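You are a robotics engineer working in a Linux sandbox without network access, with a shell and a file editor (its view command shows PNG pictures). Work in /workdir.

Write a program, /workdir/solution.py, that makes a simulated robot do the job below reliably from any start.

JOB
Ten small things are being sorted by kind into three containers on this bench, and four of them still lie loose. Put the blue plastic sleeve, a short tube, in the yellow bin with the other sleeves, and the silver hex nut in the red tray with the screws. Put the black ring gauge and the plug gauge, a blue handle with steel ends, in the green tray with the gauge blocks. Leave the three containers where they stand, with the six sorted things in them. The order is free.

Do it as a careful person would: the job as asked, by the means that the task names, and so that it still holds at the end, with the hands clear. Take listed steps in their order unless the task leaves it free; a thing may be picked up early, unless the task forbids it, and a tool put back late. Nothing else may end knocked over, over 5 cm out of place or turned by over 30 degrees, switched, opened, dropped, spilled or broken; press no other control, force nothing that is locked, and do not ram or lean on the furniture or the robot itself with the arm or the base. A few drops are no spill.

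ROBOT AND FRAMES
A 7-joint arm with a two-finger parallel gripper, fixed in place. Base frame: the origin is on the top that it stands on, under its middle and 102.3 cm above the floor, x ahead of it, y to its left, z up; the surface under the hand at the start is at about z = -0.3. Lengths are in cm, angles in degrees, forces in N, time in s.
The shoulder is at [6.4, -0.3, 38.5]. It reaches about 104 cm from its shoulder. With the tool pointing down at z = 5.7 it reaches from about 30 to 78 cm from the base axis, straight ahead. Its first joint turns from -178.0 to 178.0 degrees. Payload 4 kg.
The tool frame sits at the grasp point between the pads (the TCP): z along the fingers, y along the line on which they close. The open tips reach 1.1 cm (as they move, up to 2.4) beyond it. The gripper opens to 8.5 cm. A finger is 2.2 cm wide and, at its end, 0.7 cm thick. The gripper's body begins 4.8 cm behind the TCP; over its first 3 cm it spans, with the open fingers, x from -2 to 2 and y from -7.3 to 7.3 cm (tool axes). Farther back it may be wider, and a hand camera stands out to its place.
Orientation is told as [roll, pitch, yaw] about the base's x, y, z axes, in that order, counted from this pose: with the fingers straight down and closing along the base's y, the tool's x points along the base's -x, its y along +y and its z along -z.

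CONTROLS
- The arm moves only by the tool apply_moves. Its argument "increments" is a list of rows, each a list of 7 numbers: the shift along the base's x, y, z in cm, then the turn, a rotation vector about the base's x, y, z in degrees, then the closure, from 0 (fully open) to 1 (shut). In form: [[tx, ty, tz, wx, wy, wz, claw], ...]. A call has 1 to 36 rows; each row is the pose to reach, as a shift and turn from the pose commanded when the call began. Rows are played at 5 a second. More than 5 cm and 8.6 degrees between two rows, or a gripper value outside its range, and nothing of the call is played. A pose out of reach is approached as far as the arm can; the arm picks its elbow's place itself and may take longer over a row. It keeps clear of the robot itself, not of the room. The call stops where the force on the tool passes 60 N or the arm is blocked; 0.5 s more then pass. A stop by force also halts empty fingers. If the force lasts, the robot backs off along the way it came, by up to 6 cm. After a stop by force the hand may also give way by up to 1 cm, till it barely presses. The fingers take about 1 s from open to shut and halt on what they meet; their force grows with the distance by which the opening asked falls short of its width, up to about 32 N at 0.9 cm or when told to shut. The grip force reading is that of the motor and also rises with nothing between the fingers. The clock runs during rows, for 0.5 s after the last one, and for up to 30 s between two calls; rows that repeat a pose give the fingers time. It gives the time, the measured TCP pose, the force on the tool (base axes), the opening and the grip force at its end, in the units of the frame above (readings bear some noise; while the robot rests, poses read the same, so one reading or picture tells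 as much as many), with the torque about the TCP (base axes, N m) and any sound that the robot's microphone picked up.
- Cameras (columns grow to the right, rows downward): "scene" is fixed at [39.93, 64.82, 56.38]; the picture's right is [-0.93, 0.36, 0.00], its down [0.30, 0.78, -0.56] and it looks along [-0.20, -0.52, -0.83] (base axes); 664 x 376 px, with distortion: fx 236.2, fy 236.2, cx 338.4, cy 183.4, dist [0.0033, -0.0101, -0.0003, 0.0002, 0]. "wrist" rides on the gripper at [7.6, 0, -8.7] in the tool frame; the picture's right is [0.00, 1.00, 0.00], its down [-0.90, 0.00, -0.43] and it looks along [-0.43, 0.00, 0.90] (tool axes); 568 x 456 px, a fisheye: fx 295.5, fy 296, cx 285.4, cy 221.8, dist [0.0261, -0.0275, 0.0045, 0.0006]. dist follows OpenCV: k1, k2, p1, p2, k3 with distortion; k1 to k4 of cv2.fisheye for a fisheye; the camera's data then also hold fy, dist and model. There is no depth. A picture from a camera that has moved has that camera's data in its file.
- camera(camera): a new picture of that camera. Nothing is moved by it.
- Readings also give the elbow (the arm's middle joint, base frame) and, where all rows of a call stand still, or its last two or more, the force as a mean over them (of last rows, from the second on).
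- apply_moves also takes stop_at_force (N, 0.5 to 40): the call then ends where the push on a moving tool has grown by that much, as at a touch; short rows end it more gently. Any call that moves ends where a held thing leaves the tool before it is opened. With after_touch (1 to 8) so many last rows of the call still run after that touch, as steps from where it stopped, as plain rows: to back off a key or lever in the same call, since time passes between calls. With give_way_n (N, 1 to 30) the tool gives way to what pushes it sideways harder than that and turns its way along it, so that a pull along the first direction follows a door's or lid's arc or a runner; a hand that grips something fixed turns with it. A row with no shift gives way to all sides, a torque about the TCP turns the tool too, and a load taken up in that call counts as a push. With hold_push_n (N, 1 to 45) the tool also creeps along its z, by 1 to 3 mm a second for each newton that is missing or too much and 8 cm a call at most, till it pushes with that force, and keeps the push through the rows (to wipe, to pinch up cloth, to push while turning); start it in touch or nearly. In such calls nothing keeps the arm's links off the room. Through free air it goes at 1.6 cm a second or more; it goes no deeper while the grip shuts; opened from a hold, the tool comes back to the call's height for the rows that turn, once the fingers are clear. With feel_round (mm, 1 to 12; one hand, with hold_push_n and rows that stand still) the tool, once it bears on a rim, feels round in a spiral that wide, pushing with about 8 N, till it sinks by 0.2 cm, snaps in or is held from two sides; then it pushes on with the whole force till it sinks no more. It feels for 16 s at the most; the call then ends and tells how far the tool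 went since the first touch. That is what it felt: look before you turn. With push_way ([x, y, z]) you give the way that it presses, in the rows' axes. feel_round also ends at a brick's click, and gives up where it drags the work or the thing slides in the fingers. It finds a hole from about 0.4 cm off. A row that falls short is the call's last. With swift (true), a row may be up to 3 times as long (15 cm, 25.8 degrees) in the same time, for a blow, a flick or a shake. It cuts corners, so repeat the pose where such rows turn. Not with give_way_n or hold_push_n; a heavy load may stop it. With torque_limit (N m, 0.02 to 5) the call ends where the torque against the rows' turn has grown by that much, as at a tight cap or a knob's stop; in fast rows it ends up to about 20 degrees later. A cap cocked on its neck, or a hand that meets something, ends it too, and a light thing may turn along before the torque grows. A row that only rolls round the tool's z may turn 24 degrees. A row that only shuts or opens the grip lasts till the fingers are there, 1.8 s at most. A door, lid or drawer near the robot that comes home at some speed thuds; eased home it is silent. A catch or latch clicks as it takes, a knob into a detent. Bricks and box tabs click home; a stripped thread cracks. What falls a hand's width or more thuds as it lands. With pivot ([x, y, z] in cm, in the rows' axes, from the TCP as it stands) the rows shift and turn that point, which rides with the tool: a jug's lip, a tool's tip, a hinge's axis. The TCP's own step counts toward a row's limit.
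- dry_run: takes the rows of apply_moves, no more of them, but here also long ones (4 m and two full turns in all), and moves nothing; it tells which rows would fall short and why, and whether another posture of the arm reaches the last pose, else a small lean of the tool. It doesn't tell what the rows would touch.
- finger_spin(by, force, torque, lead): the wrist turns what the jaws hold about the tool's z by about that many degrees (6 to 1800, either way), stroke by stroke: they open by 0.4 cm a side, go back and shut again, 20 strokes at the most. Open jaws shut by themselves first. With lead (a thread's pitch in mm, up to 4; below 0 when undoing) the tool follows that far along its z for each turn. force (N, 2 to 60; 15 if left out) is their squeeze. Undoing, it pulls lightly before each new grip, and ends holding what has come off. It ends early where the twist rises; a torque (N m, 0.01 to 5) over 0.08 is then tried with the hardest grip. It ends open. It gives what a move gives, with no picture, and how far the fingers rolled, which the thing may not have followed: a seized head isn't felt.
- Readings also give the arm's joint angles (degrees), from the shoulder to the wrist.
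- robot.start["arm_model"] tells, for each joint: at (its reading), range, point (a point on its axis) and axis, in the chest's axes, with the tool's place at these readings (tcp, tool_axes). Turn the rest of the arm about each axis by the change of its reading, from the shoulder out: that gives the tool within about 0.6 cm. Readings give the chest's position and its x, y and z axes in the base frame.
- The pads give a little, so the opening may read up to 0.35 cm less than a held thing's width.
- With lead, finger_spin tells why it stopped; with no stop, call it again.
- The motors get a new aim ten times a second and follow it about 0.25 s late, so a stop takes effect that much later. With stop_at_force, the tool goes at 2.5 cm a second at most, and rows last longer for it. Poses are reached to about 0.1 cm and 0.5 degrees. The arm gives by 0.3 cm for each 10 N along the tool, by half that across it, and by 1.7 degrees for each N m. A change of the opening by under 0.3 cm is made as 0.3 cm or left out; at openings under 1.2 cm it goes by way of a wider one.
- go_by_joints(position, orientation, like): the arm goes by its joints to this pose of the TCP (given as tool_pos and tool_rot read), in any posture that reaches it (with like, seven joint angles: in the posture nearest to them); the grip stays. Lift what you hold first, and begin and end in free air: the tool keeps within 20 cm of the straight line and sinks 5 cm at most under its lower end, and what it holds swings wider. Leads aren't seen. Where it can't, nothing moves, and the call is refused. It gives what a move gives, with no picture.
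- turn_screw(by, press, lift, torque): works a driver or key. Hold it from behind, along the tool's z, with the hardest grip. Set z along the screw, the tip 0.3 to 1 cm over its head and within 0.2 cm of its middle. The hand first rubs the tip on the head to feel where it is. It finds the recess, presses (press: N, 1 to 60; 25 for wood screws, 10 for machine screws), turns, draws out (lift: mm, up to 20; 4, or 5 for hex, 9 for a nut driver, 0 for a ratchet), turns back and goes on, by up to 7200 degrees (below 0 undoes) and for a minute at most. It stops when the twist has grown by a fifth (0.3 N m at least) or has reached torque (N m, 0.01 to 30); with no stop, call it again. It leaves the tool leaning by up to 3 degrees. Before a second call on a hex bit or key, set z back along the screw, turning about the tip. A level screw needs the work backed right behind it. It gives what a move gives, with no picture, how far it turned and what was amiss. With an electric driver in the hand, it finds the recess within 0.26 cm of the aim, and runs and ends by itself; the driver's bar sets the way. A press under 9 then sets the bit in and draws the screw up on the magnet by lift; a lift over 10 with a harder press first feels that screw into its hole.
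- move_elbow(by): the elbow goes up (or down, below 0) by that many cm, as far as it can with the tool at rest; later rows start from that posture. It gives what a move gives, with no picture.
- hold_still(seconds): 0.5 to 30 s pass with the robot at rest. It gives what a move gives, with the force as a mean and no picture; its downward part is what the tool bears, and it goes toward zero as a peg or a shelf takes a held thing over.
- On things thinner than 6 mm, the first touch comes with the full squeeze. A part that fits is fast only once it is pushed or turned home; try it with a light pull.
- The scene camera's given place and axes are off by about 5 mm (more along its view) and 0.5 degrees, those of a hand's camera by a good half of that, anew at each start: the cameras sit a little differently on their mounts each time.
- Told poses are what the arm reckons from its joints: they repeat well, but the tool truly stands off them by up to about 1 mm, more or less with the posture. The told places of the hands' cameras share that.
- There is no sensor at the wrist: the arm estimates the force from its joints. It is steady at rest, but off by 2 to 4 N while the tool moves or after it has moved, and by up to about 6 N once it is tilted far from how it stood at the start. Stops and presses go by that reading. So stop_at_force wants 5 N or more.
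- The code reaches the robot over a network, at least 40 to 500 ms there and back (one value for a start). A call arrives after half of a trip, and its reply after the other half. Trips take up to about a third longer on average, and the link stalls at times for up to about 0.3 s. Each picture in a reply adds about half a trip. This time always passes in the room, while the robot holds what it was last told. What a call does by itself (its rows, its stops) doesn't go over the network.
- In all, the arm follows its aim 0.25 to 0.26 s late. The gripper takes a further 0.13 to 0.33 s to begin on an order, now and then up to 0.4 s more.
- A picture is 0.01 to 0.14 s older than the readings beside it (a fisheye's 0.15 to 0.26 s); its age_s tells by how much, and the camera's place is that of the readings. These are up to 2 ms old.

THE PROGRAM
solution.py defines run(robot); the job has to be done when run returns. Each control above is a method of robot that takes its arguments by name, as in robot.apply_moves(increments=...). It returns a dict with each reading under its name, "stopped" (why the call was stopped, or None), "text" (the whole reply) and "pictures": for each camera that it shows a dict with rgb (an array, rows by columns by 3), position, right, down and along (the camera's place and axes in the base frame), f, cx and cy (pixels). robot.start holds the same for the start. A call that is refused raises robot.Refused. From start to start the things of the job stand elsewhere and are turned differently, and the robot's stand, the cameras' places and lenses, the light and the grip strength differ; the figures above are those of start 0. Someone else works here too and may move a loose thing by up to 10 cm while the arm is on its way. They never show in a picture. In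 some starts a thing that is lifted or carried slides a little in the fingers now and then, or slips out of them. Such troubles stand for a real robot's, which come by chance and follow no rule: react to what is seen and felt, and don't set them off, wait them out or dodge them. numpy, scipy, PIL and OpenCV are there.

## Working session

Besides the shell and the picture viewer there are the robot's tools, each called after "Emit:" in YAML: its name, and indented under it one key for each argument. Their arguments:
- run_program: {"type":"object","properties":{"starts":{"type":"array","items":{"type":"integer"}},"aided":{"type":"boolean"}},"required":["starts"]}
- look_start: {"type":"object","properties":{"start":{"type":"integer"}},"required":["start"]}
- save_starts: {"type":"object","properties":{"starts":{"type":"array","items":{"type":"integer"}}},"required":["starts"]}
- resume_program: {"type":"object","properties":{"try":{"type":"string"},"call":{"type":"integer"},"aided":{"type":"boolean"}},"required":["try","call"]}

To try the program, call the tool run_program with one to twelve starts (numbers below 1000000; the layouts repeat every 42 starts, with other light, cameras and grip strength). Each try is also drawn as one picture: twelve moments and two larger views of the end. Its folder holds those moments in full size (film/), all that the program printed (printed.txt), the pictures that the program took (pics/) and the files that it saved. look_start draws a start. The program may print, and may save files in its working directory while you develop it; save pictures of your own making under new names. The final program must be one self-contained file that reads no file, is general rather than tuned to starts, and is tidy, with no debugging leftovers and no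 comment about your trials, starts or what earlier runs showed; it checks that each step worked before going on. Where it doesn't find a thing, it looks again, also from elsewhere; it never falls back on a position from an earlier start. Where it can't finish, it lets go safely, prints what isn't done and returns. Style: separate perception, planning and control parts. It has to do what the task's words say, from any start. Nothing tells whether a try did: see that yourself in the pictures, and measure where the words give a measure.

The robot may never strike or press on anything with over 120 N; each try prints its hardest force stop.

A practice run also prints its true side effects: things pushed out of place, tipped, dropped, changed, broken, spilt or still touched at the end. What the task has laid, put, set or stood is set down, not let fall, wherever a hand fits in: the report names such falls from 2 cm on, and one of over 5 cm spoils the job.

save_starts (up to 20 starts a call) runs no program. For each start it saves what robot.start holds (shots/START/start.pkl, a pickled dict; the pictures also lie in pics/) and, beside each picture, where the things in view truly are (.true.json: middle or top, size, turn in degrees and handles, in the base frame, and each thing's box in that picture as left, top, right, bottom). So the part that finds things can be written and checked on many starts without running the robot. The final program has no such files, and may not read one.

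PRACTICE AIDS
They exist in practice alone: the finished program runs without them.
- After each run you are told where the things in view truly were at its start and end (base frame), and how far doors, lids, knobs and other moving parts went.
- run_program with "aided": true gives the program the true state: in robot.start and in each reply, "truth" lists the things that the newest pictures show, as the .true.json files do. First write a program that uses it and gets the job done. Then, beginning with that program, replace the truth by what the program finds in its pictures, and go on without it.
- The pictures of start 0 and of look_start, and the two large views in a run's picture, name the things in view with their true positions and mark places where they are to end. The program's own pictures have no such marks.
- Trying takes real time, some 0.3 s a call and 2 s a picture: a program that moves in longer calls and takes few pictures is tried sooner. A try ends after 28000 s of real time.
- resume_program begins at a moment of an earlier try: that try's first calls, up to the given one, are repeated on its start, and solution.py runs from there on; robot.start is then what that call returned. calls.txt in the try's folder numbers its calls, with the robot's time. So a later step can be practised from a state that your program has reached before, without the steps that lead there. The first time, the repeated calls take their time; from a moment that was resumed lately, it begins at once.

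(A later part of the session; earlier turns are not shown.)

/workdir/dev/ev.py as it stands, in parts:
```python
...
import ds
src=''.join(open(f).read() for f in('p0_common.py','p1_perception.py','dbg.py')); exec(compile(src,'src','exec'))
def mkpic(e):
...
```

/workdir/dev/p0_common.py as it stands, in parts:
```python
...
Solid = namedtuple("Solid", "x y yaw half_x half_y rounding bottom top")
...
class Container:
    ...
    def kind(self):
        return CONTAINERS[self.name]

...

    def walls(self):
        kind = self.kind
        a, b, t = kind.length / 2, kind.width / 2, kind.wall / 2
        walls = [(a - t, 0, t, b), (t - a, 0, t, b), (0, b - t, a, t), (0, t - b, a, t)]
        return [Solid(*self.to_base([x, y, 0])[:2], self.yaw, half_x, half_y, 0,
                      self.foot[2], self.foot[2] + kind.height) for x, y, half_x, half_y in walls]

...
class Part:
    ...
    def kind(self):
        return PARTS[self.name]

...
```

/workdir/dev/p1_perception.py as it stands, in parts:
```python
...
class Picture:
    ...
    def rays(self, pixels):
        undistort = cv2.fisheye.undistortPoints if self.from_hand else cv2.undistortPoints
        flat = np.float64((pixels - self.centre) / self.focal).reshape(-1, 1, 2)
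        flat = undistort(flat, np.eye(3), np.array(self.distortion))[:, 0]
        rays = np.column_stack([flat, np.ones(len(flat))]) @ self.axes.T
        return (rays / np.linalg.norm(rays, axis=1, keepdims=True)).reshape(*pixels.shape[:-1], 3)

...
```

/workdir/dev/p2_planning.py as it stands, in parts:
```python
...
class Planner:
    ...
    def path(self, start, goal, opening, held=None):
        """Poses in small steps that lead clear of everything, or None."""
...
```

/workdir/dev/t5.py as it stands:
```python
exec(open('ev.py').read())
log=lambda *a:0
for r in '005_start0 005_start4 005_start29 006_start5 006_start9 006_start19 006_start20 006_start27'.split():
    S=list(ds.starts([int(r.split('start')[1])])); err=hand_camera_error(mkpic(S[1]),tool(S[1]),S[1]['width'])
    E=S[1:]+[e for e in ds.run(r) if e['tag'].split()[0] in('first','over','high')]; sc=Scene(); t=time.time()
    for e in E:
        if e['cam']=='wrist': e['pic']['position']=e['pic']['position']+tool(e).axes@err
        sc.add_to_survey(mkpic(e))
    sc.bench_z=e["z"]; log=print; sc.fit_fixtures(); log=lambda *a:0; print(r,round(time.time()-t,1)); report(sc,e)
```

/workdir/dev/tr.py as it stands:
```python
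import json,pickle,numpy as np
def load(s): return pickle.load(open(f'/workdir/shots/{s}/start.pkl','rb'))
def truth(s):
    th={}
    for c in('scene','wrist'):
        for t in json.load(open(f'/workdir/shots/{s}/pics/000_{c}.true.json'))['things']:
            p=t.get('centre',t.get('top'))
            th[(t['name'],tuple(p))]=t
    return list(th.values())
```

```bash
cd /workdir/dev; python - <<'E'
s=open('p0_common.py').read()
s=s.replace('''    def walls(self):''','''    def block(self):
        x, y, z = self.foot
        return Solid(x, y, self.yaw, self.kind.length / 2, self.kind.width / 2, 0, z, z + self.kind.height)

    def walls(self):''')
open('p0_common.py','w').write(s)
E
python t5.py | grep -v "bin \[\|tray \["
```

```text
   match yellow [([60.7, 57.9], 0.13), ([38.2, 27.6], 0.84), ([38.2, 27.6], 0.85)]
   match red [([8.3, 28.7], 0.85), ([8.3, 28.7], 0.85)]
   match green [([30.3, -0.1], 0.7)]
   match yellow [([49.1, 57.3], 0.51), ([49.0, 57.3], 0.51)]
005_start0 13.3
   clutter (58.1 -16.7 y4 12.2x6.4)
   parts ring 38.1/0.37 ring 49.0/0.14 ring 49.4/0.33 plug 1.4/0.62 ring 0.6/0.69 ring 1.1/0.63 ring 29.3/0.25 plug 1.0/0.48 ring 0.4/0.58 ring 9.0/0.41 slee 0.3/0.86 ring 29.8/0.27 ring 29.8/0.27 hex  0.5/0.84
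   match yellow [([37.8, 10.5], 0.22), ([4.3, 27.9], 0.25), ([50.9, -25.0], 0.81)]
   match red [([31.4, -47.8], 0.93)]
   match green [([67.8, -48.4], 0.66)]
   match yellow [([34.0, 1.9], 0.65), ([14.5, 22.8], 0.29), ([34.1, 1.9], 0.58)]
005_start4 12.0
   clutter (58.0 -16.9 y-2 12.2x6.4)
   parts plug 0.6/0.63 ring 0.2/0.77 ring 34.1/0.32 slee 0.1/0.87 hex  0.3/0.73
   match yellow [([62.2, 25.7], 0.69), ([-13.5, 31.1], 0.22)]
   match red [([62.0, -4.2], 0.73), ([62.0, -4.2], 0.73)]
   match green [([90.3, 18.7], 0.64)]
   match yellow [([32.5, 36.2], 0.6)]
005_start29 11.5
   clutter (94.8 -7.1 y23 15.3x7.3) (57.9 -16.7 y-4 12.2x6.4)
   parts plug 0.2/0.70 ring 0.3/0.68 ring 33.2/0.29 slee 0.3/0.72 hex  0.8/0.73
   match yellow [([52.5, -20.5], 0.62), ([1.7, 29.5], 0.2), ([52.6, -20.5], 0.62)]
   match red [([30.3, -40.7], 0.68), ([30.3, -40.7], 0.68)]
   match green [([66.4, -45.9], 0.72)]
   match yellow [([9.8, 27.0], 0.36), ([39.1, 8.7], 0.56)]
006_start5 10.6
   clutter (93.7 -11.3 y66 6.5x9.6) (58.5 -16.5 y-1 12.2x6.4)
   parts slee 0.5/0.72 hex  0.3/0.77 slee 0.3/0.63 ring 46.3/0.32 slee 0.8/0.58 plug 0.7/0.73 ring 0.5/0.64 ring 42.2/0.32 slee 0.3/0.77 hex  0.7/0.62
   match yellow [([45.7, 26.9], 0.8), ([8.6, 40.9], 0.15), ([45.8, 26.9], 0.79)]
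   match red [([46.5, -3.1], 0.86), ([46.5, -3.1], 0.86)]
   match green [([74.0, 20.6], 0.64)]
   match yellow [([15.3, 36.0], 0.68), ([15.3, 35.9], 0.67)]
006_start9 9.9
   clutter (58.4 -16.5 y-2 12.2x6.4)
   parts hex  0.5/0.24 plug 0.5/0.78 ring 0.2/0.68 ring 37.8/0.35 slee 0.1/0.76 hex  0.3/0.61
   match yellow [([-32.2, 8.9], 0.21), ([25.0, 61.1], 0.74)]
   match red [([45.9, 39.5], 0.75), ([45.9, 39.5], 0.75)]
   match green [([50.2, 75.6], 0.65)]
   match yellow [([-24.7, 15.5], 0.33), ([-2.9, 46.7], 0.48)]
006_start19 10.5
   clutter (57.9 -15.8 y17 12.2x6.4)
   parts plug 0.1/0.70 ring 0.5/0.66 slee 0.3/0.81 hex  0.4/0.72
   match yellow [([57.2, 15.3], 0.68), ([24.0, 33.1], 0.13), ([57.2, 15.2], 0.68)]
   match red [([58.6, -14.7], 0.89), ([58.6, -14.6], 0.86)]
   match green [([85.7, 9.5], 0.7), ([85.7, 9.5], 0.75)]
   match yellow [([26.7, 24.1], 0.41), ([26.7, 24.1], 0.43)]
006_start20 11.6
   clutter (58.3 -16.5 y-3 12.2x6.4)
   parts ring 45.6/0.33 hex  0.4/0.40 plug 0.3/0.67 ring 0.4/0.60 ring 30.5/0.33 slee 0.1/0.84
   match yellow [([-0.9, 28.4], 0.2), ([58.2, 33.0], 0.8)]
   match red [([57.6, 3.1], 0.79), ([-27.2, 19.2], 0.44), ([57.6, 3.0], 0.77)]
   match green [([86.1, 25.6], 0.69)]
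   match yellow [([0.9, 36.8], 0.38), ([28.0, 43.7], 0.61)]
006_start27 10.9
   clutter (58.3 -17.4 y-3 12.2x6.4)
   parts ring 48.7/0.34 hex  0.1/0.82 plug 0.6/0.75 ring 0.1/0.63 slee 0.3/0.83 hex  0.9/0.64
```

```bash
cd /workdir; grep -n "DRAG" -B8 -A22 runs/006_start19/dbg.txt | cut -c1-230 | sed 's/np.float64//g' | head -60; python - <<'E'
import sys; sys.path.insert(0,'/workdir/dev')
from tr import *
print(load(0)['arm_model']['range'])
for s in range(30):
    d=load(s); print(s,np.round(d['tool_pos']).astype(int).tolist(),np.round(d['joint angles']).astype(int).tolist(),end=' | ')
E
```

```text
62-   mv t=114.1 n=8 [45.04, 71.11, 2.35] err [-0.05  0.03  0.03] F [0.6, 0.9, 0.1] w 5.88/4.50 ff 33 [64, 77, 0, 50, 17, 26, -29] G 
63-   mv t=115.6 n=2 [45.03, 71.1, 2.35] err [-0.01 -0.01  0.  ] F [0.0, 0.7, 1.6] w 7.03/7.00 ff 0 [64, 77, 0, 50, 17, 26, -29]  ['mean force: [0.01, 0.66, 1.22]']
64-   mv t=116.8 n=3 [45.1, 71.07, 6.2] err [ 0.01 -0.01 -0.02] F [0.5, -0.9, 0.7] w 7.03/7.00 ff 0 [64, 73, 0, 52, 17, 27, -28]  
65-   mv t=118.5 n=5 [42.82, 66.84, 18.67] err [-0.04 -0.03  0.  ] F [-0.9, -1.2, 2.0] w 7.03/7.00 ff 0 [57, 65, -13, 40, 14, 61, -6]  
66-   mv t=120.0 n=2 [42.87, 66.85, 18.64] err [ 0.05  0.01 -0.03] F [-0.6, -1.6, 1.7] w 8.52/8.50 ff 0 [57, 65, -13, 40, 14, 61, -5]  ['mean force: [-0.65, -1.5, 1.67]']
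67-PLACED [45.4 71.4 -0.1] {'name': 'ring gauge', 'centre': [45.3, 71.5, 0.9], 'size': [5.9, 5.9, 2.0], 'yaw': 109.0, 'tilt': 0, 'foot_top_z': [-0.1, 1.9]}
68-   mv t=122.1 n=6 [35.8, 81.58, 11.46] err [-0.08 -0.02 -0.05] F [-0.7, -0.4, 1.7] w 8.52/8.50 ff 0 [66, 75, -14, 39, 20, 32, -9]  
69-plug gauge {'name': 'plug gauge', 'centre': [39.2, 90.6, 0.4], 'size': [11.4, 2.2, 1.9], 'yaw': -51.0, 'tilt': 0, 'foot_top_z': [-0.6, 1.3]}
70:PLAN plug gauge [180.0, -45.0, -30.0, -21.0, 0.0, 5.2, 4.6] DRAG place 2.86 cpu 0.5
71-   mv t=124.5 n=2 [35.88, 81.59, 11.52] err [0.08 0.01 0.06] F [-1.1, -1.6, 3.0] w 5.24/5.21 ff 0 [66, 75, -14, 40, 20, 31, -9]  ['mean force: [-1.14, -1.62, 3.0]']
72-   mv t=126.9 n=9 [36.22, 86.38, 7.72] err [0.07 0.02 0.08] F [0.9, -0.6, 0.6] w 5.24/5.21 ff 0 [58, 85, -31, 42, 39, 8, 37]  
73-   elbow [22.3 38.3 44.4] [25.6, 36.79, 43.89] 130.9 [62.7, 82.8, -13.7, 42.3, -40.0, 6.9, 100.2] [36.15, 86.45, 7.69]
74-   mv t=134.3 n=12 [38.05, 88.9, 2.99] err [-0.   -0.12 -0.1 ] F [1.0, -0.4, 0.8] w 5.24/5.21 ff 0 [66, 96, 0, 18, -38, 20, 86] G 
75-   mv t=139.1 n=12 [38.37, 89.42, 3.06] err [0.13 0.14 0.42] F [0.5, 0.1, 4.6] w 0.89/0.80 ff 1 [66, 97, 2, 14, -38, 21, 83]  ['mean force: [-0.11, -0.84, 3.3]']
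76-GRIP plug gauge 0.89
77-{'name': 'plug gauge', 'centre': [40.0, 91.4, 0.4], 'size': [11.4, 2.2, 1.9], 'yaw': -64.0, 'tilt': 0, 'foot_top_z': [-0.6, 1.3]}
78-   mv t=142.1 n=10 [32.98, 82.47, 2.25] err [-0.11 -0.08 -0.39] F [0.6, 0.2, 1.1] w 0.89/0.80 ff 0 [99, 99, 74, 36, -40, 32, -16]  
79-   mv t=143.6 n=2 [33.0, 82.51, 2.35] err [0.02 0.04 0.1 ] F [0.0, 0.6, 3.6] w 2.56/2.60 ff 0 [99, 99, 74, 36, -40, 32, -16]  ['mean force: [0.28, 0.07, 2.68]']
80-   mv t=145.2 n=5 [30.45, 80.58, 4.94] err [-0.09 -0.1  -0.15] F [0.1, -0.8, 0.9] w 2.56/2.60 ff 0 [106, 95, 71, 47, -41, 29, -12]  ['the forearm leant on something, up to 7 N']
81:DRAGGED Part(name='plug gauge', foot=array([34.7       , 82.80577137, -0.6       ]), yaw=(-2.0420352248333655), lying=True)
82-   mv t=147.5 n=7 [32.29, 75.71, 13.08] err [ 0.07 -0.01  0.07] F [-0.1, 0.6, 1.3] w 2.56/2.60 ff 0 [84, 71, 40, 50, -51, 47, 24]  
83-   elbow [18.7 36.6 54.8] [14.79, 37.99, 54.29] 149.3 [77.8, 67.7, 19.7, 49.1, -25.6, 41.1, 12.8] [32.3, 75.79, 13.12]
84-   mv t=151.4 n=2 [32.29, 75.79, 13.1] err [-0.01  0.   -0.02] F [-0.6, -0.5, -0.3] w 8.47/8.50 ff 0 [78, 68, 20, 49, -26, 41, 13]  ['mean force: [-0.65, -0.54, -0.28]']
85-plug gauge {'name': 'plug gauge', 'centre': [40.0, 90.8, 0.4], 'size': [11.4, 2.2, 1.9], 'yaw': -65.0, 'tilt': 60, 'foot_top_z': [-1.1, 1.8]}
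86-PLAN plug gauge [180.0, -55.0, -20.0, -21.0, 0.0, 5.3, 4.4]  place 4.4 cpu 0.2
87-   mv t=153.5 n=2 [32.29, 75.79, 13.11] err [0.   0.   0.01] F [-0.7, -0.6, -0.3] w 5.28/5.32 ff 0 [78, 68, 20, 49, -26, 41, 13]  ['mean force: [-0.68, -0.52, -0.29]']
88-   mv t=155.9 n=8 [37.76, 86.43, 7.29] err [ 0.   -0.04 -0.03] F [0.9, -0.7, 1.6] w 5.28/5.32 ff 0 [56, 87, -31, 43, -10, 0, 72]  
89-   elbow [23.3 38.1 43.2] [29.99, 34.5, 40.9] 160.9 [56.0, 87.1, -31.3, 43.1, -8.7, -0.4, 70.6] [37.73, 86.44, 7.29]
90-   mv t=164.3 n=12 [39.18, 89.46, 2.61] err [-0.09 -0.06  0.01] F [0.4, 0.0, 1.7] w 5.28/5.32 ff 0 [61, 100, -32, 18, -7, 11, 71] G 
91-   mv t=168.4 n=12 [39.5, 89.76, 2.46] err [0.14 0.07 0.14] F [-0.4, 0.3, 4.6] w 1.96/0.80 ff 32 [63, 101, -30, 13, -7, 14, 68]  ['mean force: [-0.5, -0.74, 3.11]']
92-GRIP plug gauge 1.96
93-{'name': 'plug gauge', 'centre': [40.3, 90.9, 0.4], 'size': [11.4, 2.2, 1.9], 'yaw': -81.0, 'tilt': 56, 'foot_top_z': [-1.1, 1.8]}
94-   mv t=170.1 n=4 [38.34, 87.76, 5.13] err [-0.06 -0.   -0.19] F [1.0, -0.5, 0.0] w 1.96/0.80 ff 32 [58, 92, -32, 34, -7, 3, 70]  
95-   mv t=173.5 n=12 [51.2, 77.93, 6.84] err [-0.18 -0.    0.12] F [-1.9, -1.0, 0.6] w 1.96/0.80 ff 33 [85, 91, 56, 48, -57, 8, 14]  
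96-   elbow [22.  38.6 43.5] [15.81, 40.82, 41.8] 178.9 [77.3, 85.1, 29.9, 47.0, 66.3, 9.0, -85.4] [51.36, 77.92, 6.82]
97-{'name': 'plug gauge', 'centre': [52.5, 78.3, 4.7], 'size': [11.4, 2.2, 1.9], 'yaw': -123.0, 'tilt': 55, 'foot_top_z': [3.2, 6.2]}
98-   mv t=181.4 n=8 [51.42, 77.98, 3.02] err [0.04 0.05 0.2 ] F [-0.9, -0.2, 3.4] w 1.96/0.80 ff 32 [77, 90, 30, 42, 65, 10, -86] G 
99-   mv t=183.1 n=2 [51.36, 77.91, 2.73] err [-0.06 -0.07 -0.29] F [-1.1, 0.6, 1.8] w 3.31/3.30 ff 0 [77, 90, 31, 42, 65, 10, -86]  ['mean force: [-1.0, 0.13, 2.46]']
100-   mv t=184.5 n=3 [51.44, 77.88, 6.74] err [ 0.06 -0.05  0.02] F [-0.4, -0.3, 1.6] w 3.31/3.30 ff 0 [77, 85, 29, 47, 65, 9, -83]  
101-   mv t=186.9 n=6 [48.35, 71.37, 17.46] err [-0.02  0.05  0.01] F [-0.2, 0.4, 1.3] w 3.31/3.30 ff 0 [51, 73, -34, 34, 38, 54, -13]  
102-   mv t=188.9 n=2 [48.34, 71.38, 17.43] err [-0.01  0.01 -0.03] F [-0.2, 0.4, 1.2] w 8.47/8.50 ff 0 [51, 73, -34, 34, 38, 54, -13]  ['mean force: [-0.2, 0.34, 1.21]']
103-PLACED [52.6 78.4 -0.1] {'name': 'plug gauge', 'centre': [52.5, 78.4, 0.9], 'size': [11.4, 2.2, 1.9], 'yaw': -123.0, 'tilt': 60, 'foot_top_z': [-0.6, 2.3]}
[[-175.0, 175.0], [-126.0, 126.0], [-175.0, 175.0], [2.0, 145.0], [-175.0, 175.0], [-117.0, 117.0], [-175.0, 175.0]]
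0 [28, 36, 35] [56, 19, -4, 94, 2, 67, 120] | 1 [1, -46, 35] [-94, 24, 3, 88, -1, 69, -83] | 2 [31, -42, 36] [-57, 26, 4, 82, -2, 72, -119] | 3 [47, -11, 33] [21, 25, 52, 98, -21, 68, -144] | 4 [12, -49, 27] [-77, 32, 9, 90, -6, 58, -92] | 5 [39, -16, 27] [-2, 20, 32, 113, -13, 50, -140] | 6 [7, 45, 33] [85, 24, -5, 91, 2, 65, 89] | 7 [34, -40, 28] [-52, 31, 4, 88, -2, 61, -123] | 8 [11, -45, 32] [-81, 23, 4, 93, -2, 64, -95] | 9 [54, -6, 27] [21, 36, 45, 92, -28, 64, -149] | 10 [15, 44, 30] [72, 25, -9, 95, 4, 61, 97] | 11 [41, -36, 29] [-43, 32, 4, 86, -3, 62, -132] | 12 [57, -8, 27] [17, 41, 46, 84, -30, 68, -146] | 13 [54, -6, 31] [24, 35, 52, 88, -28, 71, -147] | 14 [38, 37, 34] [44, 27, -7, 84, 4, 69, 128] | 15 [4, 44, 32] [87, 23, -7, 94, 3, 63, 85] | 16 [-1, 46, 36] [94, 24, -6, 85, 2, 71, 80] | 17 [23, -43, 29] [-65, 27, 5, 94, -3, 59, -109] | 18 [52, 17, 30] [-4, 35, -40, 86, 24, 67, 140] | 19 [22, 39, 31] [64, 22, -5, 99, 2, 59, 110] | 20 [51, 20, 36] [2, 31, -35, 80, 18, 75, 141] | 21 [54, -6, 36] [23, 31, 50, 83, -24, 77, -152] | 22 [23, -37, 36] [-62, 16, 4, 95, -1, 69, -113] | 23 [50, 2, 33] [-37, 39, -68, 91, 37, 76, 143] | 24 [46, -3, 36] [-53, 40, -84, 96, 40, 82, 143] | 25 [54, 4, 35] [-25, 36, -53, 82, 29, 77, 151] | 26 [49, -23, 33] [-8, 30, 31, 84, -16, 70, -139] | 27 [54, 9, 32] [-22, 40, -58, 84, 34, 75, 140] | 28 [47, 9, 37] [-30, 31, -66, 92, 29, 76, 140] | 29 [54, -7, 28] [19, 35, 44, 91, -26, 65, -149] | 
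```

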